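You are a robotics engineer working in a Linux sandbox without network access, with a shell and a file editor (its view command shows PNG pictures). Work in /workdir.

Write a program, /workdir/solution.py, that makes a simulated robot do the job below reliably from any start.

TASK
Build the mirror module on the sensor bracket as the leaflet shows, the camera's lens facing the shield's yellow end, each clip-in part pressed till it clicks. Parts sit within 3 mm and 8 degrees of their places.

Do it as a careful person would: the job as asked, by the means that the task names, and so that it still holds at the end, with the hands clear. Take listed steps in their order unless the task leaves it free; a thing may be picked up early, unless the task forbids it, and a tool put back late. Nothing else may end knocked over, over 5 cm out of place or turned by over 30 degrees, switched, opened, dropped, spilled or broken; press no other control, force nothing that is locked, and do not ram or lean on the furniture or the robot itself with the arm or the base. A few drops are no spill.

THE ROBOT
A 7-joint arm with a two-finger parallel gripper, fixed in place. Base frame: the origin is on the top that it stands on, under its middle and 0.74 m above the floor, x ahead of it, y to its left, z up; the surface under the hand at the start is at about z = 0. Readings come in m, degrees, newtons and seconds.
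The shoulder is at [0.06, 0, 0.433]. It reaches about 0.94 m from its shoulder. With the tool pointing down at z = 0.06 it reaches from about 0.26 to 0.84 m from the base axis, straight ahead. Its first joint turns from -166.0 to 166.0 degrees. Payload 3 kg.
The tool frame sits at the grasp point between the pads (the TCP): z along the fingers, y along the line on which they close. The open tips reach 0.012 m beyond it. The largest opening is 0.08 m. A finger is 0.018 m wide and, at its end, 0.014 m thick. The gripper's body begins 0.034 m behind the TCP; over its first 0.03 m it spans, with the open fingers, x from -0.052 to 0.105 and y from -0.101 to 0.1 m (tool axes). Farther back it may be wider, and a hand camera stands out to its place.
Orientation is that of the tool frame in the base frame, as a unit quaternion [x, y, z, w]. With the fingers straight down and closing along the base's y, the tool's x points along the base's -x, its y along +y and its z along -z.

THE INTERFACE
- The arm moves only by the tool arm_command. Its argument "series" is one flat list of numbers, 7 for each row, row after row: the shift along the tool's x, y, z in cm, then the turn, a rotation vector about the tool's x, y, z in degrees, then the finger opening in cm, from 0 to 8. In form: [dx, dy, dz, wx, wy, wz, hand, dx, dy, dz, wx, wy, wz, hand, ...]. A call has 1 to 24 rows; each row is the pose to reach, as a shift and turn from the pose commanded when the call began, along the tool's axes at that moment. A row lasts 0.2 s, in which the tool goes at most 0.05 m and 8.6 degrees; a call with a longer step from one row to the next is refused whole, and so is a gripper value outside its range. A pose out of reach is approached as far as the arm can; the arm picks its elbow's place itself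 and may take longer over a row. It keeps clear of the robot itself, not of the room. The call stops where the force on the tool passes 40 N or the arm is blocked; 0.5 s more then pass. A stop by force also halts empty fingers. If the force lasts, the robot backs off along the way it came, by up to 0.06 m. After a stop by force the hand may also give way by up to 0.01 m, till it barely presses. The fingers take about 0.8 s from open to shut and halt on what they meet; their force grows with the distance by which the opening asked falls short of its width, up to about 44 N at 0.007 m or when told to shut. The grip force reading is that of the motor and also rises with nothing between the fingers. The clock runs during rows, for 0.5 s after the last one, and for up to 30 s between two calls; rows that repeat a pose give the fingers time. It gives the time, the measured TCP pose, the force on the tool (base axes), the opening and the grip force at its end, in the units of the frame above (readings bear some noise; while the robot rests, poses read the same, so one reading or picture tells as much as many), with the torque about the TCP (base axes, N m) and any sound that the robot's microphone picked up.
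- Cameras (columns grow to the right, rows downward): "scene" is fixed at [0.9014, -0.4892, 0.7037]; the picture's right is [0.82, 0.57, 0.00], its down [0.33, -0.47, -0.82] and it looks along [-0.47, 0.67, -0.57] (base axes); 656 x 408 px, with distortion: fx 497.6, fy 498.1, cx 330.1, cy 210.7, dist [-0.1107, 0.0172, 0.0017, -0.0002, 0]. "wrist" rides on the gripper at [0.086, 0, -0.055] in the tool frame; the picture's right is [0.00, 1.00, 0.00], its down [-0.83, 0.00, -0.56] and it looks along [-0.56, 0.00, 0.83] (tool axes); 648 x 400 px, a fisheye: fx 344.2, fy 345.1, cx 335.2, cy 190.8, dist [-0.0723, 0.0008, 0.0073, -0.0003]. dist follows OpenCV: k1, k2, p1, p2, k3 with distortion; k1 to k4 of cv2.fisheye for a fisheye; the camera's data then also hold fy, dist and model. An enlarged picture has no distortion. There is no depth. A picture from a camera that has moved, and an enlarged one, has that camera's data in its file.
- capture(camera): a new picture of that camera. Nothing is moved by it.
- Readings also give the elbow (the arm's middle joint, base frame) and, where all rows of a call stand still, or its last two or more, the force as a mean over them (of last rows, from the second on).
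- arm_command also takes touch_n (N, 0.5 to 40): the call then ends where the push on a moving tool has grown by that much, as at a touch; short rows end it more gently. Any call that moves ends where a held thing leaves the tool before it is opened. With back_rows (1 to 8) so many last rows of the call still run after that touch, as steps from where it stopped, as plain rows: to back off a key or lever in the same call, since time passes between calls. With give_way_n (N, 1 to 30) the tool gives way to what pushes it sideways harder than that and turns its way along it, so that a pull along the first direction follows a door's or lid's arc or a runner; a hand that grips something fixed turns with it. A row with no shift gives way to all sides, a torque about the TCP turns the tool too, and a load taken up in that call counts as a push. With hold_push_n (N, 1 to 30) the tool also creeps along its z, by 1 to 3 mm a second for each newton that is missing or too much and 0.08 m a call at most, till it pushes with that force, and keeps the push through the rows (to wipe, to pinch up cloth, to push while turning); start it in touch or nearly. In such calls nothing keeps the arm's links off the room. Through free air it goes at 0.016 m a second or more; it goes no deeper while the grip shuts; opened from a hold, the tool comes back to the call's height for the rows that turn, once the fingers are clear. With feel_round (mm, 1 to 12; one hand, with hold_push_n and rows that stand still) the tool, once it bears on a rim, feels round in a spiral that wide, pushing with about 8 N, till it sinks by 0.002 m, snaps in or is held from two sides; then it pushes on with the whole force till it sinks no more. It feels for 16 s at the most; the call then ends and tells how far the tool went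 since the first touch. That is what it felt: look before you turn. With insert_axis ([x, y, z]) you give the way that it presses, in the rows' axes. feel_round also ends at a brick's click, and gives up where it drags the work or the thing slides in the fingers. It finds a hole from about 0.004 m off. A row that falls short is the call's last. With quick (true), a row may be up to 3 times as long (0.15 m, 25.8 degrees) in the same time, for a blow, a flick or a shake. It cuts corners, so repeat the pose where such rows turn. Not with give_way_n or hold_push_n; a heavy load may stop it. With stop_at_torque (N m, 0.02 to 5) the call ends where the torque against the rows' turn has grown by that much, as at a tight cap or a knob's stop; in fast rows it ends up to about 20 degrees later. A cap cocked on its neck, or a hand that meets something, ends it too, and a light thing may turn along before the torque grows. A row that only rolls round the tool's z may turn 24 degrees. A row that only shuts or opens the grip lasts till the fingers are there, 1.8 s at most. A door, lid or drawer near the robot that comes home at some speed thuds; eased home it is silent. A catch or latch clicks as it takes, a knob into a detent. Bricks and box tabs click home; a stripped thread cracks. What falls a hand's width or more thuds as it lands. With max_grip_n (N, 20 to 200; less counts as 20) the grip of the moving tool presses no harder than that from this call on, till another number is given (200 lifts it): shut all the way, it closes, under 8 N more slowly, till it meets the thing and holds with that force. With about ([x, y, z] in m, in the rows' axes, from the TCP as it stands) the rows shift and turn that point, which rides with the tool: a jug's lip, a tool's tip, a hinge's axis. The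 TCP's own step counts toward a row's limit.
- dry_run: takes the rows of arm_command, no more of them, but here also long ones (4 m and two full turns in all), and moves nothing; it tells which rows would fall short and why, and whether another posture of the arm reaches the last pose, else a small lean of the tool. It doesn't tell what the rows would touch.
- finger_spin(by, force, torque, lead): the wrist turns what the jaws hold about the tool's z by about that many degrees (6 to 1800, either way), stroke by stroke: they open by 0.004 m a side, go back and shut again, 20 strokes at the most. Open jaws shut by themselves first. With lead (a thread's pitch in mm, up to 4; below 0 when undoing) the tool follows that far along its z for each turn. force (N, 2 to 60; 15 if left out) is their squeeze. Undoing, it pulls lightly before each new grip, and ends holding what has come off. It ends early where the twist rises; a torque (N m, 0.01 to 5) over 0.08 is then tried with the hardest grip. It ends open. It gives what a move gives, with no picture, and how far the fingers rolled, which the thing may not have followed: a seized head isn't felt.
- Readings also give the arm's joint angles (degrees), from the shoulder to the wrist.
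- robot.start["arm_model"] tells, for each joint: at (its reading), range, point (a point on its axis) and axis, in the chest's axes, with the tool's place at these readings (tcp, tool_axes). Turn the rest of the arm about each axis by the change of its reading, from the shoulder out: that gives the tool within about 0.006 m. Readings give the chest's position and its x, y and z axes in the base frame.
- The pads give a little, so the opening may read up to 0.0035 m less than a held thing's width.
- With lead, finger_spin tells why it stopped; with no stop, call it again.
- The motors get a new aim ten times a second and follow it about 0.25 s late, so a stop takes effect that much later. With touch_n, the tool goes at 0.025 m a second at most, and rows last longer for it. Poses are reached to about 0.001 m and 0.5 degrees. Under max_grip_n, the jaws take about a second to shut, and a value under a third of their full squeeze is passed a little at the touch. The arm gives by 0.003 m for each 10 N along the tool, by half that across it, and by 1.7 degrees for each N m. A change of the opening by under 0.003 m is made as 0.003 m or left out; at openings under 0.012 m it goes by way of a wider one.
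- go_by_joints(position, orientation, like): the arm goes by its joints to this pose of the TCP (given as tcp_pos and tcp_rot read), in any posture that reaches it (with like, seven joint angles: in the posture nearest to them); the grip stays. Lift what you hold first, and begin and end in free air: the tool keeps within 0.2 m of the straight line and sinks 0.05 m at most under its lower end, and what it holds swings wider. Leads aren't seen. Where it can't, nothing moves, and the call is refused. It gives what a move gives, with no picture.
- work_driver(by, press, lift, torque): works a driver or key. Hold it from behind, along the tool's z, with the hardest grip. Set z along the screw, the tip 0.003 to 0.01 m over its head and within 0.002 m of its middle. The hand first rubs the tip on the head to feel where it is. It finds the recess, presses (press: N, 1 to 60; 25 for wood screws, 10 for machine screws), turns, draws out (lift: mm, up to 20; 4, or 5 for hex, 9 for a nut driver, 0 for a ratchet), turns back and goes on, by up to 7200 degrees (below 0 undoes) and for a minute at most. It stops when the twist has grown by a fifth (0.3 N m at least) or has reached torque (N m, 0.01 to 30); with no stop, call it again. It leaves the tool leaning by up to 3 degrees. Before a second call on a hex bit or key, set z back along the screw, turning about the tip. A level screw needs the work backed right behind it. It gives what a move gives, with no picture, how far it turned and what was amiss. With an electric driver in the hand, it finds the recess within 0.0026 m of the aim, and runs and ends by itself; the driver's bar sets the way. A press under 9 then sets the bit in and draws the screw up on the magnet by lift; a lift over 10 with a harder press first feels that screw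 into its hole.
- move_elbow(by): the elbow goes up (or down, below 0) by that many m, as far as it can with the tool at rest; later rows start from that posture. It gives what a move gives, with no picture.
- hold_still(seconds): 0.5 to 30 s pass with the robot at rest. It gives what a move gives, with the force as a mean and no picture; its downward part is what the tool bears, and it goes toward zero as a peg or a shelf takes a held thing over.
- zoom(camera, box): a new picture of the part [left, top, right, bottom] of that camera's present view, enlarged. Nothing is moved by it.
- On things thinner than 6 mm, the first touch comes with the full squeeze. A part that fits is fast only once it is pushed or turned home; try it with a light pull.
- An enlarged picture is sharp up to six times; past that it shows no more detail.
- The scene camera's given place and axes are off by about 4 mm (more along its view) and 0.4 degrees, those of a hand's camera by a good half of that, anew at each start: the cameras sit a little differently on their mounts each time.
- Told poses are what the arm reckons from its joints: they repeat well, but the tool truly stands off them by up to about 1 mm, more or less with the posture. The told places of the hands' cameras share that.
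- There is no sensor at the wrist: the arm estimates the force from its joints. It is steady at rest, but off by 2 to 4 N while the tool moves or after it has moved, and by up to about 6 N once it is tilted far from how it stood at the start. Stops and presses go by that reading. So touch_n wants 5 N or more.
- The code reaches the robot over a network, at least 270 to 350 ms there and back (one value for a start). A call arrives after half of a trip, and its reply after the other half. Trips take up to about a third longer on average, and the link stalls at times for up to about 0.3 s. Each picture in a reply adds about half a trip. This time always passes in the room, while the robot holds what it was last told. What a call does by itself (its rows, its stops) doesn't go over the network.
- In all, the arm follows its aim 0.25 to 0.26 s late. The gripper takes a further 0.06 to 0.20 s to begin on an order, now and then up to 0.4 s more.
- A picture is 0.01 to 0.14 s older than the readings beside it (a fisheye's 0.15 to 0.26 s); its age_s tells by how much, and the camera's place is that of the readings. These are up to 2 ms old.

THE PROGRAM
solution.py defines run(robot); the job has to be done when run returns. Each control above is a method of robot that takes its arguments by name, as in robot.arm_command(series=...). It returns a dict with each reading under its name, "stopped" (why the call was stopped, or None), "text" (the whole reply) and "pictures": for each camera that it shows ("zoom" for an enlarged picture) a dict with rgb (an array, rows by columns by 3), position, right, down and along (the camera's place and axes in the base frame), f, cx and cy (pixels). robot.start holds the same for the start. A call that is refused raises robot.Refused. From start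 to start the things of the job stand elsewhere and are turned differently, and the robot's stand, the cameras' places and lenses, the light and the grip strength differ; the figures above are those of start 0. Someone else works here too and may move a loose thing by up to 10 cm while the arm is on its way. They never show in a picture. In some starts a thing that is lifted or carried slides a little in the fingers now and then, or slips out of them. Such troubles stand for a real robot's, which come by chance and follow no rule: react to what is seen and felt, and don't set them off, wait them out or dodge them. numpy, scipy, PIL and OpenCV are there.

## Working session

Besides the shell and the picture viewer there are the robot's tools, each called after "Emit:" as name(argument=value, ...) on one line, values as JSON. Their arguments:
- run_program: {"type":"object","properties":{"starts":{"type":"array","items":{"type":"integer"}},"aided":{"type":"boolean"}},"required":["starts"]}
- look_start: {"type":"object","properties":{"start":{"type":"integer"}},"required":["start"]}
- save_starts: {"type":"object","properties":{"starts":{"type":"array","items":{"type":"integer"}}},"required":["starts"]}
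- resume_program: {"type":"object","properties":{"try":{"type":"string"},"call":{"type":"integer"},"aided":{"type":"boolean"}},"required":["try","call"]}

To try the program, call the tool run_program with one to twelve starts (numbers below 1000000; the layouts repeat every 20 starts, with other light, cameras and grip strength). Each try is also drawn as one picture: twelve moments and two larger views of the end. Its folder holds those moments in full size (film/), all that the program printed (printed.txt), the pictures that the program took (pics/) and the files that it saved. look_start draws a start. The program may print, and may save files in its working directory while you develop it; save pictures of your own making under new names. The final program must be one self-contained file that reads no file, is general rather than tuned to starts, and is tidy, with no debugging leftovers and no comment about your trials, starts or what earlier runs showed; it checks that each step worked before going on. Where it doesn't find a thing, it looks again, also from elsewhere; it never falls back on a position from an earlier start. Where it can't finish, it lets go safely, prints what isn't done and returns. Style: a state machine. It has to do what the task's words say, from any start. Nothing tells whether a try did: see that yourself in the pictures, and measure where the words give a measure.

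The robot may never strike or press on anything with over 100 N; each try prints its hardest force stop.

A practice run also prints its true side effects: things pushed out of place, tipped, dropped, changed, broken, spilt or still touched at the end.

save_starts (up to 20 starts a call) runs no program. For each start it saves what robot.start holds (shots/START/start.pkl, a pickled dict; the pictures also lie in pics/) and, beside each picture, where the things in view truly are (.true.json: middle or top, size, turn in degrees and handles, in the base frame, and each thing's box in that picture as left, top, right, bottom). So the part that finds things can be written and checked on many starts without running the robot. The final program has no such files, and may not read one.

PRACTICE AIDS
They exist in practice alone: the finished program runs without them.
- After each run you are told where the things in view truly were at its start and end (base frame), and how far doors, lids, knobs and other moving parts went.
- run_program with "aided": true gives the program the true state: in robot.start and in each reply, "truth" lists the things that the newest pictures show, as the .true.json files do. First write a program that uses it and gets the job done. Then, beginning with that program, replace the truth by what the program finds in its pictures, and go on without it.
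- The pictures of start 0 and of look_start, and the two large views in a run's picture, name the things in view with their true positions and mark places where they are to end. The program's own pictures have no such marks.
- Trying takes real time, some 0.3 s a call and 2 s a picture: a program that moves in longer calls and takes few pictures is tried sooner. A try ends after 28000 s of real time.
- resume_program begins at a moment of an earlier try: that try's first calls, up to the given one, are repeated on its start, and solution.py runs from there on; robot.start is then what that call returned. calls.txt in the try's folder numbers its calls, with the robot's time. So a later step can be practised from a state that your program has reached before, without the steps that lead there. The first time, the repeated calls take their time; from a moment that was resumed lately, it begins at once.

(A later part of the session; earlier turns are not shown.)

```bash
cd /workdir; cat src/30_fit.py src/40_find.py src/45_bench.py
```

```text
# --------------------------------------------------------------------------------- edge fitting

class Sight:
    """One shape in one view.  `place(values)` gives its pose in the camera's frame; `others` are
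    (shape, pose in the base frame) that may stand in front of it."""

    def __init__(self, view, shape, place, others=(), keep=None):
        self.view, self.shape, self.place, self.others, self.keep = view, shape, place, others, keep

    def pixels(self, values, index):
        return self.view.pixels(apply(self.place(values), self.shape.points[index]))

    def in_sight(self, values, most):
        local = self.place(values)
        index = self.shape.seen_from(inverse(local)[:3, 3])
        if self.keep is not None:
            index = index[self.keep[index]]
        index = index[apply(local, self.shape.points[index])[:, 2] > 0.02]
        index = index[self.view.shows(self.pixels(values, index))]
        if len(index) > most:
            index = index[np.linspace(0, len(index) - 1, most).astype(int)]
        for shape, where in self.others:
            back = inverse(where) @ self.view.camera
            index = index[~shape.hides(apply(back @ local, self.shape.points[index]), back[:3, 3])]
        return index

    def probe(self, values, reach, most=700):
        """Looks across each visible edge, `reach` mm to either side.  Gives the offsets (mm) and
        strengths of the picture's edges there, and how each offset follows the values."""
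        index = self.in_sight(values, most)
        if len(index) < 2:
            return np.zeros((0, PEAKS)), np.zeros((0, PEAKS)), np.zeros((0, len(values))), np.zeros(0)
        local = self.place(values)
        points = apply(local, self.shape.points[index])
        at = self.view.pixels(points)
        along = unit(self.view.pixels(points + self.shape.tangents[index] @ local[:3, :3].T * 1e-4) - at)
        across = along[:, ::-1] * [-1, 1]
        scale = self.view.focal[0] * MM / np.median(points[:, 2])
        rates = np.stack([np.sum((self.pixels(values + step, index) - at) * across, axis=1) / 0.01
                          for step in np.eye(len(values)) * 0.01], axis=1) / scale
        offsets, strengths = edges_across(self.view, at, across, reach * scale, 1.5 if scale > 5 else 0.9)
        return offsets / scale, strengths, rates, np.full(len(index), 1 / scale)


PEAKS = 8


def edges_across(view, at, across, reach, blur):
    """The strongest edges of a picture on short lines: their offsets and strengths (0 to 1)."""
    half = int(reach) + 3
    steps = np.arange(-half, half + 1, dtype=np.float32)
    line = at[:, None] + across[:, None] * steps[None, :, None]
    smooth, du, dv = (sample(image, line) for image in view.slopes(blur))
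    nu, nv = across[:, None, :1], across[:, None, 1:]
    slope = np.linalg.norm(du * nu + dv * nv, axis=2)
    askew = np.linalg.norm(dv * nu - du * nv, axis=2)
    contrast = np.maximum(slope - askew - 0.35 / blur**2, 0) * blur / (smooth.mean(axis=2) + 40)
    left, mid, right = slope[:, :-2], slope[:, 1:-1], slope[:, 2:]
    strength = np.where((mid > left) & (mid >= right), contrast[:, 1:-1], 0)
    strength = strength**2 / (strength**2 + 0.022**2)
    offset = steps[1:-1] + np.clip((right - left) / np.maximum(2 * (2 * mid - left - right), 1e-6), -0.5, 0.5)
    pad = ((0, 0), (0, max(0, PEAKS - strength.shape[1])))
    strength, offset = np.pad(strength, pad), np.pad(offset, pad)
    best = np.argpartition(-strength, PEAKS - 1, axis=1)[:, :PEAKS]
    return np.take_along_axis(offset, best, 1), np.take_along_axis(strength, best, 1)


def probe_all(sights, values, reach, most=700):
    return [np.concatenate(column) for column in zip(*[s.probe(values, reach, most) for s in sights])]


def sweep(sights, values, spans, reach, cells=11):
    """Tries a grid of changes to the values, within `spans`, and gives the best."""
    offsets, strengths, rates, pixel = probe_all(sights, values, reach, 260)
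    if len(offsets) < 10:
        return values
    axes = [np.linspace(-span, span, cells) if span else [0.0] for span in spans]
    trials = np.array(list(itertools.product(*axes)))
    width = max(reach / cells * 0.55, np.median(pixel))
    bins = np.linspace(-reach, reach, 81)
    table = np.max(strengths[:, None] * np.exp(-0.5 * ((bins[None, :, None] - offsets[:, None]) / width)**2), axis=2)
    table[:, [0, -1]] = 0
    cell = np.clip(np.rint((trials @ rates.T + reach) / (2 * reach) * 80), 0, 80).astype(int)
    return values + trials[np.argmax(table[np.arange(len(table)), cell].sum(axis=1))]


def settle(sights, values, spread, widths=(0.8, 0.4, 0.2, 0.12), prior=None):
    """Robust least squares on the edges.  `spread` tells how far each value may be from `prior`.
    Gives the values and the share of the drawing's visible edges that the pictures bear out."""
    values = np.array(values, float)
    prior = np.zeros(len(values)) if prior is None else prior
    stiffness = np.diag(1 / np.asarray(spread, float)**2)
    share = 0.0
    for width in widths:
        offsets, strengths, rates, pixel = probe_all(sights, values, 3 * width + 0.3)
        if len(offsets) < 10:
            return values, 0.0
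        sigma = np.maximum(width, 0.6 * pixel)[:, None]
        rows, change = np.arange(len(offsets)), np.zeros(len(values))
        for _ in range(6):
            miss = offsets - (rates @ change)[:, None]
            weights = strengths * np.exp(-0.5 * (miss / sigma)**2)
            best = np.argmax(weights, axis=1)
            weight = weights[rows, best] / (3 * sigma[:, 0])**2
            change = np.linalg.solve((rates.T * weight) @ rates + stiffness,
                                     (rates.T * weight) @ offsets[rows, best] + stiffness @ (prior - values))
        values = values + change
        share = float(np.mean(np.max(strengths * (np.abs(miss) < 2 * sigma), axis=1)))
    return values, share


# ------------------------------------------------------------------------ finding the bracket

def plan_view(view, height, cell, reach=1.0):
    """A picture laid onto a level plane round the robot: [x, y] cells, and which ones it shows."""
    axis = np.arange(-reach, reach, cell)
    grid = np.stack([*np.meshgrid(axis, axis, indexing="ij"), np.full((len(axis),) * 2, height)], axis=-1)
    local = apply(inverse(view.camera), grid.reshape(-1, 3))
    pixels = view.pixels(local)
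    shown = view.shows(pixels) & (local[:, 2] > 0.45 * np.linalg.norm(local, axis=1))
    return sample(view.slopes(0.9)[0], pixels.reshape(len(axis), -1, 2)), shown.reshape(len(axis), -1), axis


def greenness(rgb):
    logs = np.log(rgb + 8.0)
    return logs[..., 1] - (logs[..., 0] + logs[..., 2]) / 2


def bracket_guesses(view, count=3):
    """Likely poses of the bracket, but for half a turn: a green rim round a grey plate."""
    cell = 0.005
    (low, shown, axis), (high, _, _) = plan_view(view, 0.01, cell), plan_view(view, DECK * MM, cell)
    neutral = np.median(greenness(low)[shown]) if shown.any() else 0
    low, high = (np.where(shown, np.clip(greenness(m) - neutral, -0.15, 0.3), 0).astype(np.float32)
                 for m in (low, high))
    x, y = np.meshgrid(*[np.arange(-34, 35) * cell / MM] * 2, indexing="ij")
    scores, yaws = [], np.arange(0, 180, 5)
    for yaw in yaws:
        c, s = np.cos(np.radians(yaw)), np.sin(np.radians(yaw))
        u, v = np.abs(c * x + s * y), np.abs(c * y - s * x)
        rim = (u < 108) & (v < 110) & ((u > 84) | (v > 100))
        plate, beyond = (u < 74) & (v < 90), (u < 130) & (v < 132) & ((u > 116) | (v > 118))
        inside, green, outside = (cv2.filter2D(m, -1, (k / k.sum()).astype(np.float32))
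                                  for m, k in ((high, plate), (low, rim), (low, beyond)))
        scores.append(np.minimum(green - inside, green - outside) + 0.3 * (green - inside))
    best, which = np.max(scores, axis=0), np.argmax(scores, axis=0)
    best[np.hypot(*np.meshgrid(axis, axis)) > 0.85] = 0
    guesses = []
    for _ in range(count):
        i, j = np.unravel_index(np.argmax(best), best.shape)
        if best[i, j] > 0.05:
            guesses.append(pose((axis[i], axis[j], 0)) @ about_z(yaws[which[i, j]]))
        best[max(i - 20, 0):i + 20, max(j - 20, 0):j + 20] = 0
    return guesses


def slid(start, values):
    """A pose slid and turned on the table by (x, y in mm, yaw) about its own origin."""
    return pose(start[:3, 3] + [values[0] * MM, values[1] * MM, 0], turn([0, 0, values[2]]) @ start[:3, :3])


def fit_on_table(view, shape, start, reach, swing, others=(), finest=0.12):
    """Pose of a thing that rests as `start` has it, within `reach` mm and `swing` degrees of it."""
    back = inverse(view.camera)
    sights = [Sight(view, shape, lambda v: back @ slid(start, v), others)]
    lever = np.linalg.norm(shape.high - shape.low) / 2 / MM
    values = np.zeros(3)
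    while reach > 1:
        values = sweep(sights, values, (reach, reach, swing), 1.3 * reach + np.radians(swing) * lever)
        reach, swing = reach / 3, swing / 3
    widths = [w for w in (0.8, 0.4, 0.2, 0.12) if w >= finest]
    values, share = settle(sights, values, (10, 10, 20), widths, prior=values)
    return slid(start, values), share


def fit_freely(view, things, about, spread, others):
    """How some things, (shape, pose), have to shift and turn together about a pose to match a picture."""
    def placer(where):
        return lambda values: back @ nudge(values) @ inverse(about) @ where

    back = inverse(view.camera) @ about
    sights = [Sight(view, shape, placer(where), [*others, *things[:k], *things[k + 1:]])
              for k, (shape, where) in enumerate(things)]
    values, share = settle(sights, np.zeros(6), spread)
    return about @ nudge(values), share


def fit_held(view, shape, tool, in_hand, hand):
    """Pose, in the tool's frame, of a part that may have slid or swung between the pads."""
    pads = pose((0, 0, PAD))
    back, start = inverse(view.camera) @ tool @ pads, inverse(pads) @ in_hand
    sights = [Sight(view, shape, lambda v: back @ nudge(v) @ start, hand)]
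    lever = np.linalg.norm(shape.high - shape.low) / 2 / MM
    spread = (2, 0.4, 2, 0.6, 3, 0.6)
    fits = [settle(sights, np.zeros(6), spread)]
    for swing in (0, -8, 8, -18, 18):
        values = np.array([0, 0, 2, 0, swing, 0.0])
        for scale in (1, 0.3):
            values = sweep(sights, values, scale * np.array([7, 0, 7, 0, 6, 0]), scale * (9 + 0.1 * lever))
        fits.append(settle(sights, values, spread, prior=values))
    values, share = max(fits, key=lambda fit: fit[1] - 0.004 * np.linalg.norm(fit[0][:3]) - 0.006 * abs(fit[0][4]))
    return pads @ nudge(values) @ start, share


def calibrate(views, rough, others):
    """The bracket's pose and the camera's mount, from views of the bracket and its rough pose in each."""
    bracket = rough[0]

    def placer(view, k):
        return lambda v: inverse(view.told @ nudge(v[3:9])) @ slid(bracket, v[:3] + v[9 + 3 * k:12 + 3 * k])

    sights = [Sight(view, BRACKET, placer(view, k), hand) for k, (view, hand) in enumerate(zip(views, others))]
    own = [[*(where - bracket)[:2, 3] / MM, wrap(yaw_of(where) - yaw_of(bracket))] for where in rough]
    values, share = settle(sights, np.r_[np.zeros(9), np.ravel(own)],
                           [20, 20, 5, 3, 3, 3, 0.4, 0.4, 0.4] + [0.2, 0.2, 0.04] * len(views), (1.2, 0.8, 0.4, 0.2, 0.12))
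    return slid(bracket, values[:3]), nudge(values[3:9]), share


# -------------------------------------------------------------------------------- reading the bench

CELL = 2 * MM
BENCH_LOW, BENCH_CELLS = np.array([-0.8, -0.4, 0.0]), (800, 410)          # in the bracket's frame
STREWN = np.zeros(BENCH_CELLS, bool)                                      # where parts may lie
STREWN[60:-60, 22:-30] = True
CARTON_HEIGHT = 0.135


def ramp(values, zero, one):
    return np.clip((values - zero) / (one - zero), 0, 1).astype(np.float32)


def tones_of(rgb, table):
    """How far each pixel shows each tone, judged against the table's colour."""
    logs = np.log(rgb + 6.0) - np.log(table + 6.0)
    light, warm = logs.mean(axis=-1), logs[..., 0] - logs[..., 2]
    green = logs[..., 1] - (logs[..., 0] + logs[..., 2]) / 2
    blue, orange = ramp(warm, -0.3, -0.6), ramp(warm, 0.45, 0.8)
    dark = ramp(light, -0.5, -0.8) * (1 - blue)
    plain = ramp(np.abs(warm), 0.35, 0.2)
    grey = np.maximum(ramp(green, -0.015, -0.04), ramp(np.abs(light + 0.05), 0.25, 0.4)) * plain
    paper = ramp(logs[..., 0] - logs[..., 1], 0.025, 0.06) * ramp(warm, 0.4, 0.3) * ramp(light, -0.6, -0.4)
    bare = ramp(np.abs(warm), 0.16, 0.1) * ramp(np.abs(green), 0.06, 0.04) * ramp(light, -0.55, -0.4) * (1 - grey)
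    return {"dark": dark, "blue": blue, "orange": orange, "grey": grey, "paper": paper, "bare": bare,
            "card": ramp(warm, 0.45, 0.6) * ramp(light, -1.2, -0.9)}


def bench_points(bracket, every=1):
    i, j = np.meshgrid(*[np.arange(every // 2, count, every) for count in BENCH_CELLS], indexing="ij")
    return apply(bracket, BENCH_LOW + CELL * np.stack([i, j, 0 * i], axis=-1))


class Plan:
    """A picture laid onto the bench top.  `things` are (shape, pose) that hide some of it."""

    def __init__(self, view, bracket, things):
        self.view, self.bracket, self.things = view, bracket, []
        self.eye = apply(inverse(bracket), view.camera[:3, 3])
        local = apply(inverse(view.camera), bench_points(bracket).reshape(-1, 3))
        pixels = view.pixels(local)
        self.framed = (view.shows(pixels) & (local[:, 2] > 0.55 * np.linalg.norm(local, axis=1))).reshape(BENCH_CELLS)
        self.shown = self.framed.copy()
        for shape, where in things:
            self.hide(shape, where)
        rgb = sample(view.slopes(0.9)[0], pixels.reshape(*BENCH_CELLS, 2))
        colours = rgb[self.shown][::7] if self.shown.sum() > 50 else rgb[0]
        self.table = np.median(colours[colours.min(axis=1) >= 0.7 * np.percentile(colours.min(axis=1), 75)], axis=0)
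        self.tones = tones_of(rgb, self.table)

    def hide(self, shape, where):
        self.things.append((shape, where))
        self.shown &= cv2.dilate(self.shadow(shape, where), np.ones((5, 5))) == 0

    def shadow(self, shape, where, corner=(0, 0), size=BENCH_CELLS):
        """The cells of a window on the bench that a thing hides."""
        mask = np.zeros(size, np.uint8)
        for solid in shape.solids:
            points = apply(inverse(self.bracket) @ where, solid) - self.eye
            on_top = self.eye + points * self.eye[2] / np.maximum(-points[:, 2:], 0.01)
            cells = ((on_top - BENCH_LOW)[:, :2] / CELL - corner)[:, ::-1]
            cv2.fillConvexPoly(mask, cv2.convexHull(np.rint(cells * 8).astype(np.int32)), 1, shift=3)
        return mask

    def cartons(self):
        """The cells that show cardboard in large patches."""
        card = cv2.morphologyEx(((self.tones["card"] > 0.5) & self.shown).astype(np.uint8), cv2.MORPH_OPEN, np.ones((5, 5)))
        out = np.zeros(BENCH_CELLS, np.uint8)
        for contour in cv2.findContours(card, cv2.RETR_EXTERNAL, cv2.CHAIN_APPROX_SIMPLE)[0]:
            if cv2.contourArea(contour) > 0.0035 / CELL**2:
                cv2.drawContours(out, [contour], -1, 1, -1)
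        return cv2.morphologyEx(out, cv2.MORPH_CLOSE, np.ones((25, 25))) > 0

    def patches(self):
        """Outlines of whatever lies on the bench and isn't known."""
        odd = (self.tones["bare"] < 0.5) & self.shown & ~self.cartons() & STREWN
        odd = cv2.morphologyEx(odd.astype(np.uint8), cv2.MORPH_CLOSE, np.ones((3, 3)))
        odd = cv2.morphologyEx(odd, cv2.MORPH_OPEN, np.ones((3, 3)))
        outlines = cv2.findContours(odd, cv2.RETR_EXTERNAL, cv2.CHAIN_APPROX_SIMPLE)[0]
        return [line for line in outlines if cv2.contourArea(line) > 0.00018 / CELL**2]

    def points(self, outline):
        cells = outline.reshape(-1, 2)[:, ::-1]
        return apply(self.bracket, BENCH_LOW + CELL * level(cells, 0))

    def patches_like(self, kind, least):
        """(outline, cells) of the patches that have the part's tone and, by this share, the size of its least side."""
        side = least * np.prod(np.sort(kind.shape.high - kind.shape.low)[:2]) / CELL**2
        for outline in self.patches():
            patch = cv2.drawContours(np.zeros(BENCH_CELLS, np.float32), [outline], -1, 1.0, -1)
            if patch.sum() > side and np.sum(patch * self.tones[kind.tone]) > 0.6 * side:
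                yield outline, patch

    def guesses(self, kind):
        """(score, pose), best first, wherever a patch has about the part's outline and tone."""
        found = [guess for outline, patch in self.patches_like(kind, 0.4)
                 for guess in self._matches(kind, patch, cv2.boundingRect(outline))]
        return sorted(found, key=lambda guess: -guess[0])

    def _matches(self, kind, patch, box):
        half = int(0.65 * np.linalg.norm(kind.shape.high - kind.shape.low) / CELL) + 12
        low, size = np.array(box[1::-1]), np.array(box[:1:-1])
        middle = low + size // 2
        window = np.s_[low[0]:low[0] + size[0] + 2 * half, low[1]:low[1] + size[1] + 2 * half]
        filled = np.pad(np.where(self.shown, patch, np.float32(0.4)), half, constant_values=0.4)[window]
        tone = np.pad(self.tones[kind.tone] * self.shown, half)[window]
        seen_at = BENCH_LOW + CELL * np.r_[middle, 0]
        for rest in kind.rests:
            shrink = 1 - apply(rest, kind.shape.middle)[2] / self.eye[2]
            at = (self.eye + (seen_at - self.eye) * shrink) * [1, 1, 0]
            span = 360 / len(kind.turns) if abs(rest[2, 2]) > 0.9 else 360
            for yaw in np.arange(0, span, 6 if kind.radius > 0.05 else 15):
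                where = pose(at) @ about_z(yaw) @ rest
                inside = self.shadow(kind.shape, self.bracket @ where, middle - half, (2 * half + 1,) * 2)
                ring = cv2.dilate(inside, np.ones((7, 7))) - inside
                inside, ring = ((mask / max(mask.sum(), 1)).astype(np.float32) for mask in (inside, ring))
                scores = cv2.matchTemplate(filled, inside - ring, cv2.TM_CCORR)
                scores *= ramp(cv2.matchTemplate(tone, inside, cv2.TM_CCORR), 0.05, 0.25)
                best = np.unravel_index(np.argmax(scores), scores.shape)
                if scores[best] > 0.4:
                    yield scores[best], self.bracket @ pose(np.r_[low + best - middle, 0] * CELL * shrink) @ where

    def best_fit(self, kind):
        """(share of its edges that are borne out, pose) of the likeliest place of a part."""
        tried, best = [], (0.0, None)
        for _, guess in self.guesses(kind):
            if len(tried) < 6 + 3 * len(kind.rests) and not any(kind.alike(guess, other, 0.012, 25) for other in tried):
                tried.append(guess)
                best = max(best, self.fit(kind, guess, 6, 0 if kind.round else 10), key=first)
        return best

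    def fit(self, kind, guess, reach, swing):
        where, share = fit_on_table(self.view, kind.shape, guess, reach, swing, self.things, 0.2)
        hidden = self.shadow(kind.shape, where) > 0
        whole = hidden.any() and self.framed[hidden].mean() > 0.6 and self.shown[hidden].mean() > 0.45
        return share * whole, where


def first(pair):
    return pair[0]


class Bench:
    """What the pictures have shown of the bench top, in cells of a centimetre."""

    def __init__(self, bracket):
        self.bracket, self.points = bracket, bench_points(bracket, 5)
        self.table, self.card = np.zeros((2, *self.points.shape[:2]), bool)
        self.to_carton = np.ones(self.table.shape)
        self.forget()

    def forget(self):
        self.looks = np.zeros(self.table.shape)

    def add(self, plan):
        shown, card = plan.shown[2::5, 2::5], plan.cartons()[2::5, 2::5] & STREWN[2::5, 2::5]
        bare = shown & (plan.tones["bare"][2::5, 2::5] > 0.5)
        steep = np.linalg.norm((self.points - plan.view.camera[:3, 3])[..., :2], axis=-1) < 1.3 * plan.eye[2]
        self.table |= bare
        self.card |= card
        self.looks += np.where((bare & steep) | card, 1, 0.3 * shown)
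        boxes = cv2.morphologyEx((self.card & ~self.table).astype(np.uint8), cv2.MORPH_CLOSE, np.ones((5, 5)))
        self.to_carton = (cv2.distanceTransform(1 - boxes, cv2.DIST_L2, 5) - 1.5) * 5 * CELL

    def was_bare(self, patch):
        """Whether a good part of this patch has been seen with nothing on it."""
        return np.sum(patch[2::5, 2::5] * self.table) > 0.3 * patch[2::5, 2::5].sum()

    def from_cartons(self, points):
        cells = ((apply(inverse(self.bracket), points) - BENCH_LOW)[:, :2] / (5 * CELL)).astype(int)
        cells = np.clip(cells, 0, np.subtract(self.table.shape, 1))
        return np.maximum(self.to_carton[cells[:, 0], cells[:, 1]], points[:, 2] - CARTON_HEIGHT)

    def bare_spots(self, radius):
        """Points with nothing but bench top, or parts that are known, this far round them."""
        top = cv2.morphologyEx(self.table.astype(np.uint8), cv2.MORPH_CLOSE, np.ones((9, 9))) & STREWN[2::5, 2::5]
        apart = np.minimum(cv2.distanceTransform(top, cv2.DIST_L2, 5) * 5 * CELL, self.to_carton - 0.06)
        return self.points[::2, ::2][apart[::2, ::2] > radius]

    def unexplained(self, things, shoulder):
        """Cells within reach that no picture has shown bare and that no known thing stands on."""
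        open_ = (self.looks < 0.9) & STREWN[2::5, 2::5] & (self.to_carton > 0)
        open_ &= np.linalg.norm((self.points - shoulder)[..., :2], axis=-1) < 0.93
        for shape, where in things:
            for height in (0.01, 0.08):
                points = apply(inverse(where), self.points[open_] + height * UP)
                open_[open_] = shape.distance(points, np.zeros(len(points)), 1.0) > 0.016
        return open_


def fit_leaflet(plans):
    """Where the leaflet stands behind the bracket: paper within its outline and none round it."""
    def rim(out):
        line = lattice((-210 - out, -out, 0), (210 + out, 298 + out, 0), 30)
        edge = (np.abs(line[:, 0]) > 209 + out) | (np.abs(line[:, 1] - 149) > 148 + out)
        return apply(pose((0, -0.0965, 0)) @ about_x(62.8), line[edge] * MM)

    papers = [tones_of(plan.view.slopes(1.5)[0], plan.table)["paper"] for plan in plans]
    best, spans = np.array([0, 0.3, 0]), np.array([0.27, 0.15, 32])
    for cells, band in ((19, 22), (9, 10), (7, 6)):
        trials = best + spans * np.array(list(itertools.product(np.linspace(-1, 1, cells), repeat=3)))
        turns = Rotation.from_euler("z", trials[:, 2:], degrees=True).as_matrix()
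        places = plans[0].bracket @ poses(trials * [1, 1, 0], turns)
        scores = np.zeros(len(trials))
        for plan, paper in zip(plans, papers):
            for points, sign in ((rim(-band), 1), (rim(band), -1)):
                local = apply(inverse(plan.view.camera) @ places, points).reshape(-1, 3)
                pixels = plan.view.pixels(local)
                shown = plan.view.shows(pixels) & (local[:, 2] > 0.5 * np.linalg.norm(local, axis=1))
                values = sample(paper, pixels.reshape(len(trials), -1, 2))
                scores += sign * np.mean((values - 0.4) * shown.reshape(values.shape), axis=1)
        best, spans = trials[np.argmax(scores)], 3 * spans / (cells - 1)
    return places[np.argmax(scores)], scores.max()
```

```bash
cd /workdir; cat src/47_hunt.py src/50_arm.py src/55_room.py
```

```text
# ------------------------------------------------------------------- finding a part that has fallen

BINS, STROKES = 8, 48       # directions into which edges are sorted; points of an outline
WINDOW = 12                 # an outline lies within so many cells of its middle
QUARTERS = poses(np.zeros((24, 3)), Rotation.create_group("O").as_matrix())

Fit = namedtuple("Fit", "evidence share where")


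def globe(half_turns):
    """Directions, twelve degrees apart, on so many half turns of a sphere (none: on a meridian)."""
    found = []
    for polar in np.radians(np.arange(0, 181, 12)):
        count = max(round(15 * half_turns * np.sin(polar)), 1)
        found += [(np.sin(polar) * np.cos(way), np.sin(polar) * np.sin(way), np.cos(polar))
                  for way in np.arange(count) * np.pi * half_turns / count]
    return np.array(found)


def bin_of(directions):
    return np.rint(np.arctan2(directions[..., 1], directions[..., 0]) * BINS / np.pi).astype(int) % BINS


class Traces:
    """What a picture shows that the known things, (shape, pose), don't account for."""

    def __init__(self, view, things, tone):
        self.view, self.things = view, things
        smooth, du, dv = view.slopes(0.9)
        sharpness = np.hypot(du, dv) - np.hypot(*view.slopes(2.0)[1:])
        channel = np.argmax(sharpness, axis=2)[..., None]
        du, dv, sharpness = (np.take_along_axis(image, channel, 2)[..., 0] * 1e4 / (smooth.mean(axis=2) + 40)
                             for image in (du, dv, sharpness))
        edges = (cv2.Canny(du.astype(np.int16), dv.astype(np.int16), 130, 260, L2gradient=True) > 0) & (sharpness > 90)
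        ways = bin_of(np.stack([-dv, du], axis=-1))
        known = np.zeros((BINS, *edges.shape), np.uint8)
        for k, (shape, where) in enumerate(things):
            local = inverse(view.camera) @ where
            index = Sight(view, shape, lambda _: local, things[:k] + things[k + 1:]).in_sight(None, 9999)
            ends = [view.pixels(apply(local, shape.points[index] + side * shape.tangents[index])) for side in (-MM, MM)]
            for a, b, way in zip(*np.rint(ends).astype(int), bin_of(ends[1] - ends[0])):
                cv2.line(known[way], a, b, 1, 3)
        near = [[(way + turn_) % BINS for turn_ in (-1, 0, 1)] for way in range(BINS)]
        fresh = np.array([edges & (ways == way) & ~known[near[way]].any(axis=0) for way in range(BINS)])
        self.edges = fresh.any(axis=0).astype(np.float32)
        self.distances = np.array([cv2.distanceTransform(np.uint8(~fresh[bins].any(axis=0)), cv2.DIST_L2, 3) for bins in near])
        self.tone = tones_of(smooth, np.percentile(smooth[::4, ::4], 70, axis=(0, 1)))[tone]

    def scale(self, point):
        """Pixels to a metre at a point."""
        return self.view.focal[0] / apply(inverse(self.view.camera), point)[2]

    def promise(self, spots, size):
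        """How much the picture looks like a part of this size at each spot."""
        blur = 0.55 * size * self.scale(spots.mean(axis=0))
        edges, tone = (cv2.GaussianBlur(image, (0, 0), blur) for image in (self.edges, self.tone))
        pixels = self.view.project(spots)
        shown = self.view.shows(pixels)
        u, v = (pixels * shown[:, None]).astype(int).T
        return np.where(shown, (edges * blur)[v, u] * (0.1 + np.sqrt(tone[v, u])), 0.05)

    def strokes(self, outlines, rotations, places):
        """Pixels and direction bins of the part's outline, in each of these poses of its middle."""
        points, tangents = outlines(rotations, self.view.camera[:3, 3] - places.mean(axis=0))
        pixels = self.view.project(points + places[:, None])
        return pixels, bin_of(self.view.project(points + places[:, None] + MM * tangents) - pixels)

    def scores(self, outlines, rotations, places, tolerance):
        """For each pose, the share of the outline that has edges near it."""
        pixels, ways = self.strokes(outlines, rotations, places)
        shown = self.view.shows(pixels)
        u, v = np.rint(pixels * shown[:, None]).astype(int).T
        apart = self.distances[ways, v, u] / max(tolerance * self.scale(places[0]), 1.5)
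        return np.where(shown, np.exp(-apart**2), 0.3).reshape(-1, STROKES).mean(axis=1)

    def all_scores(self, outlines, rotations, spots, cell):
        """The same, coarsely, for every rotation at every one of some spots that are close together."""
        middle = spots.mean(axis=0)
        origin, stride, side = self.view.project(middle)[0], cell * self.scale(middle), 2 * WINDOW + 1
        pixels, ways = self.strokes(outlines, rotations, middle[None])
        u, v = (np.clip(np.rint((pixels - origin) / stride), -WINDOW, WINDOW).astype(int) + WINDOW).T
        templates = csr_matrix((np.full(len(ways), 1 / STROKES, np.float32), (ways * side + v) * side + u,
                                np.arange(0, len(ways) + 1, STROKES)), (len(rotations), BINS * side**2))
        shifts, which = np.unique(np.rint((self.view.project(spots) - origin) / stride), axis=0, return_inverse=True)
        window = np.stack(np.meshgrid(*[np.arange(-WINDOW, WINDOW + 1)] * 2), axis=-1).reshape(-1, 1, 2)
        apart = np.vstack([sample(distance, origin + stride * (window + shifts)) for distance in self.distances]) / stride
        return np.ascontiguousarray((templates @ np.exp(-apart**2).astype(np.float32)).T)[which.ravel()]


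def outlines_of(shape):
    """A function that gives points and tangents of the shape's outline, for rotations and a way to the eye."""
    ways = globe(2)
    table = [shape.outline_from(shape.middle + way) for way in ways]
    table = np.array([index[np.linspace(0, len(index) - 1, STROKES).astype(int)] for index in table])

    def outlines(rotations, to_eye):
        index = table[np.argmax(to_eye @ rotations @ ways.T, axis=1)]
        return [vectors[index] @ rotations.transpose(0, 2, 1) for vectors in (shape.points - shape.middle, shape.tangents)]
    return outlines


def polish(traces, outlines, rotations, places, cell):
    """Moves each of many poses of a part's middle, by ever smaller steps, to where its outline fits best."""
    chance, brood = np.random.default_rng(0), 20
    for scale in 0.78**np.arange(8):
        steps = chance.normal(size=(brood, 6)) * scale * np.repeat([0.5 * cell, 4], 3) * (np.arange(brood) > 0)[:, None]
        turns = Rotation.from_rotvec(steps[:, 3:], degrees=True).as_matrix()
        rotations, places = (rotations[:, None] @ turns).reshape(-1, 3, 3), (places[:, None] + steps[:, :3]).reshape(-1, 3)
        scores = sum(trace.scores(outlines, rotations, places, cell * scale) for trace in traces).reshape(-1, brood)
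        order = np.argsort(-scores.max(axis=1))[:max(len(scores) * 3 // 4, 24)]
        best = order * brood + np.argmax(scores[order], axis=1)
        rotations, places = rotations[best], places[best]
    return poses(places, rotations)


def fit_anyhow(traces, shape, start):
    """Fit of a part that may be a little off in every way."""
    middle = pose(apply(start, shape.middle))

    def placer(view):
        back = inverse(view.camera) @ middle
        return lambda values: back @ nudge(values) @ inverse(middle) @ start

    sights = [Sight(trace.view, shape, placer(trace.view), trace.things) for trace in traces]
    values, share = settle(sights, np.zeros(6), (4, 4, 4, 6, 6, 6), (shape.size * 30, 0.5, 0.3, 0.2))
    count = sum(len(sight.in_sight(values, 9999)) for sight in sights)
    return Fit((share - 0.3) * count, share, middle @ nudge(values) @ inverse(middle) @ start)


def best_of(traces, kind, middles, most):
    """The best fit from the first few different ones of these poses of the part's middle."""
    tried = []
    for guess in middles @ pose(-kind.shape.middle):
        if len(tried) < most and not any(kind.alike(guess, other, kind.shape.size / 5, 15) for other in tried):
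            tried.append(guess)
    fits = [fit_anyhow(traces, kind.shape, guess) for guess in tried]
    if VERBOSE: print("   ", (middles[0, :3, 3] * 1000).round(), " ".join(f"{f.share:.2f}/{f.evidence:.0f}" for f in fits))  #dbg
    return max(fits, key=first)


def hunt(traces, kind, middle, radius, things, expected=None):
    """The best fit of a part that lies within `radius` of a point, in any way, on whatever is there."""
    shape, cell = kind.shape, kind.shape.size / 8
    across, up = np.arange(-radius - cell, radius + cell, cell), np.arange(np.min(shape.high - shape.low) / 2 - cell, 0.11, cell)
    spots = middle * [1, 1, 0] + np.stack(np.meshgrid(across, across, up), axis=-1).reshape(-1, 3)
    room = spots[:, 2].copy()
    for other, where in things:
        room = np.minimum(room, other.distance(apply(inverse(where), spots), 0 * room, shape.size))
    spots = spots[(room > 0) & (room < shape.size)]
    promise = np.prod([trace.promise(spots, shape.size) for trace in traces], axis=0)
    tilts = [Rotation.align_vectors([UP], [way])[0].as_matrix() for way in globe(0 if kind.round else 2 / len(kind.turns))]
    rotations = np.array([turn([0, 0, yaw]) @ tilt for tilt in tilts for yaw in range(0, 360, 12)])
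    lowest = np.min(rotations[:, 2] @ (shape.hull - shape.middle).T, axis=1)
    outlines = outlines_of(shape)
    fits = [] if expected is None else [fit_anyhow(traces, shape, expected)]
    while len(fits) < 8 and promise.any() and not any(fit.share > 0.6 for fit in fits):
        apart = np.abs((spots - spots[np.argmax(promise)]) * [1, 1, 0.7]).max(axis=1) / cell
        near = spots[apart < 6.5]
        promise *= ramp(apart, 6.5, 14)
        scores = sum(trace.all_scores(outlines, rotations, near, cell) for trace in traces)
        scores[near[:, 2:] + lowest < -1.5 * cell] = 0
        order = np.argsort(-scores.max(axis=0))[:160]
        fits.append(best_of(traces, kind, polish(traces, outlines, rotations[order], near[np.argmax(scores[:, order], axis=0)], cell), 3))
    turned = max(fits, key=first).where @ pose(shape.middle) @ QUARTERS
    return max(*fits, best_of(traces, kind, polish(traces, outlines, turned[:, :3, :3], turned[:, :3, 3], cell), 8), key=first)
VERBOSE = False  #dbg


# ----------------------------------------------------------------------------------- kinematics

class Kinematics:
    """The arm's model, for many postures at once."""

    def __init__(self, start):
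        model = start["arm_model"]
        chest = pose(start["chest position"], np.transpose(start["chest axes"]))
        self.at = np.array(model["at"], float)
        self.low, self.high = np.array(model["range"], float).T + [[2.5], [-2.5]]
        self.pivots = apply(chest, model["point"])
        self.axes = unit(model["axis"]) @ chest[:3, :3].T
        self.tool = chest @ pose(model["tcp"], Rotation.from_matrix(np.transpose(model["tool_axes"])).as_matrix())
        self.shoulder = self.pivots[1]
        self.crosses = np.cross(np.eye(3), self.axes[:, None])

    def forward(self, joints):
        """Poses of the tool, and the places and directions of the joints' axes."""
        angles = np.radians(joints - self.at)[:, :, None, None]
        turns = np.eye(3) + np.sin(angles) * self.crosses + (1 - np.cos(angles)) * (self.crosses @ self.crosses)
        rotation, shift = np.eye(3)[None], np.zeros((len(joints), 3))
        pivots, axes = [], []
        for k in range(7):
            pivots.append(rotation @ self.pivots[k] + shift)
            rotation = rotation @ turns[:, k]
            shift = pivots[k] - rotation @ self.pivots[k]
            axes.append(rotation @ self.axes[k])
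        return poses(shift, rotation) @ self.tool, np.stack(pivots, axis=1), np.stack(axes, axis=1)

    def plain_postures(self, tools, swivel=0):
        """First guesses, with the elbow up or swung aside by `swivel`."""
        wrist = tools[:, :3, 3] - 0.21 * tools[:, :3, 2] - self.shoulder
        bearing = np.degrees(np.arctan2(wrist[:, 1], wrist[:, 0]))
        lean = np.interp(np.hypot(wrist[:, 0], wrist[:, 1]), [0.2, 0.75], [-10, 60])
        bend = np.interp(lean, [-10, 60], [165, 60])
        roll = wrap(bearing - np.degrees(np.arctan2(-tools[:, 0, 1], tools[:, 1, 1])) + 45) - 45
        zero = np.zeros(len(tools))
        guess = np.c_[bearing - swivel, lean + abs(swivel) / 2, zero + swivel, bend, zero, 180 - lean - bend, roll]
        return np.clip(guess, self.low, self.high)

    def solve(self, tools, guess, rounds=24):
        """Joint angles near `guess` that put the tool at these poses, and which of them do."""
        joints = np.array(np.broadcast_to(guess, (len(tools), 7)), float)
        busy, done = np.arange(len(tools)), np.zeros(len(tools), bool)
        for _ in range(rounds):
            now, pivots, axes = self.forward(joints[busy])
            swing = Rotation.from_matrix(tools[busy, :3, :3] @ now[:, :3, :3].transpose(0, 2, 1)).as_rotvec()
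            miss = np.c_[tools[busy, :3, 3] - now[:, :3, 3], 0.2 * swing]
            done[busy] = np.linalg.norm(miss, axis=1) < 0.3 * MM
            left = ~done[busy]
            if not left.any():
                break
            rates = np.concatenate([np.cross(axes, now[:, None, :3, 3] - pivots), 0.2 * axes], axis=2)[left]
            busy, miss = busy[left], miss[left, :, None]
            room = np.minimum(joints[busy] - self.low, self.high - joints[busy])
            outward = (rates @ miss)[..., 0] * (joints[busy] - (self.low + self.high) / 2) > 0
            weighted = rates * np.where(outward, np.clip(room / 25, 0.001, 1), 1)[..., None]
            damping = (1e-5 + 0.1 * np.sum(miss**2, axis=1, keepdims=True)) * np.eye(6)
            step = weighted @ np.linalg.solve(rates.transpose(0, 2, 1) @ weighted + damping, miss)
            joints[busy] = np.clip(joints[busy] + np.degrees(step[..., 0]), self.low, self.high)
        return joints, done

    def strain(self, joints):
        """Grows as joints near their limits and as the elbow leaves its plain place."""
        room = np.minimum(joints - self.low, self.high - joints)
        stretch = np.maximum(50 - joints[:, 3], 0) / 15
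        return np.sum(np.maximum(1 - room / 15, 0)**2, axis=1) + stretch**2 + (joints[:, 2] / 90)**2


# ----------------------------------------------------------------------- keeping clear of things

PALM = MM * np.vstack([
    lattice((-21, -102, -35), (21, 102, -63), 21), lattice((-31, -102, -72), (31, 102, -106), 35),
    lattice((-53, -20, -46), (-53, 20, -82), 20), lattice((-44, -44, -112), (44, 88, -150), 44),
    apply(pose((95.5, 0, -66.5)) @ about_y(-34), lattice((-13, -13, -12), (13, 13, 12), 26)),
    apply(pose((58, 0, -84)) @ about_y(-23), lattice((-28, -9, -9), (28, 9, 9), 28))])
FINGER = MM * np.vstack([lattice((-9, 0, -6), (9, 14, 12), 9), lattice((-9, 11, -15), (9, 20, -15), 9),
                         lattice((-9, 11, -24), (9, 25, -24), 14)])
JAW = Shape([prism(oblong(20, 15, at=(0, 7)), -7, 12.5), np.vstack([level(oblong(23, 9, at=(0, 11)), -6), level(oblong(24, 26, at=(0, 14)), -35)])], step=50)
HOUSING = Shape([block(44, 210, -110, -33)], step=50)
NEAR = 0.02                 # clearances beyond this all count the same

STAND = Shape([block(346, 343, 70, 100, at=(-27, 41.5)), prism(circle(128, facets=12), 0, 70),
               block(250, 230, 100, 240, 70, at=(30, 0)), prism(circle(35, (-160, 170), facets=8), 100, 1400)], step=50)
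COLUMN = Shape([prism(circle(80, (60, 0), facets=12), 240, 520)], step=50)
WALL = Shape([block(4000, 200, 0, 2000, at=(0, 520))], step=500)


def hand_points(tools, openings):
    """Points of the hand at these poses and openings, and the margin that each wants."""
    one = FINGER + np.broadcast_to(openings, len(tools))[:, None, None] * [0, 0.5, 0]
    local = np.concatenate([np.broadcast_to(PALM, (len(tools), *PALM.shape)), one, one * [1, -1, 1]], axis=1)
    return apply(tools, local), np.r_[np.full(len(PALM), 1.5 * MM), np.zeros(2 * len(FINGER))]


def hand_shapes(tool, opening):
    """What of the hand stands in its own camera's way, as (shape, pose)."""
    return [(HOUSING, tool), *[(JAW, tool @ about_z(side) @ pose((0, opening / 2, 0))) for side in (0, 180)]]


def link_points(pivots):
    """Balls along the arm, from the elbow to the hand."""
    elbow, wrist, flange = pivots[:, 3], pivots[:, 5], pivots[:, 6]
    forearm = [elbow + (wrist - elbow) * share for share in np.linspace(0, 1, 7)]
    axis = unit(np.cross(np.cross(flange - wrist, wrist - elbow), flange - wrist))
    return np.stack([*forearm, flange, flange + 0.05 * axis, flange - 0.05 * axis], axis=1), \
        np.array([0.085, 0.08, 0.075, 0.075, 0.08, 0.085, 0.075, 0.06, 0.055, 0.055])


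def skin(shape):
    """A few points along a shape's edges."""
    return shape.points[::max(1, len(shape.points) // 110)]


class Room:
    """Everything that the arm has to keep clear of, as far as it is known."""

    def __init__(self, parts):
        self.parts = parts
        self.bracket = self.leaflet = self.bench = None
        self.floor = 0.28           # the hand stays above this while it isn't known what stands below

    def furniture(self):
        """(shape, pose, margin) of what is fixed."""
        fixed = [(STAND, np.eye(4), 4), (BRACKET, self.bracket, 0.6), (LEAFLET, self.leaflet, 10), (WALL, self.bracket, 10)]
        return [(shape, where, margin * MM) for shape, where, margin in fixed if where is not None]

    def things(self, but=None):
        """The same with all known parts but one."""
        return self.furniture() + [(part.kind.shape, part.where, (0.6 if part.seated else 2) * MM)
                                   for part in self.parts if part is not but and part.where is not None]

    def shapes(self, but=None):
        return [(shape, where) for shape, where, _ in self.things(but) if shape is not WALL] + [(COLUMN, np.eye(4))]

    def clearance(self, points, radii, things, table=True):
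        """For each set of balls, the room left between it and these things."""
        flat, radii = points.reshape(-1, 3), np.broadcast_to(radii, points.shape[:2]).ravel()
        out = np.minimum(flat[:, 2] - radii - self.floor, NEAR) if table else np.full(len(flat), NEAR)
        low, high = flat.min(axis=0, initial=9), flat.max(axis=0, initial=-9)
        for shape, where, margin in things:
            corners = apply(where, shape.hull)
            reach = radii.max(initial=0) + margin + NEAR
            if np.all((corners.min(axis=0) - reach < high) & (corners.max(axis=0) + reach > low)):
                near = np.flatnonzero(flat[:, 2] - radii < corners[:, 2].max() + margin + NEAR)
                apart = shape.distance(apply(inverse(where), flat[near]), radii[near] + margin, NEAR)
                out[near] = np.minimum(out[near], apart)
        if table and self.bench is not None:
            out = np.minimum(out, self.bench.from_cartons(flat) - radii)
        return out.reshape(points.shape[:2]).min(axis=1)

    def for_hand(self, tools, openings, things):
        return self.clearance(*hand_points(tools, openings), [*things, (COLUMN, np.eye(4), 0)])

    def for_links(self, pivots, things):
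        return self.clearance(*link_points(pivots), things)
```

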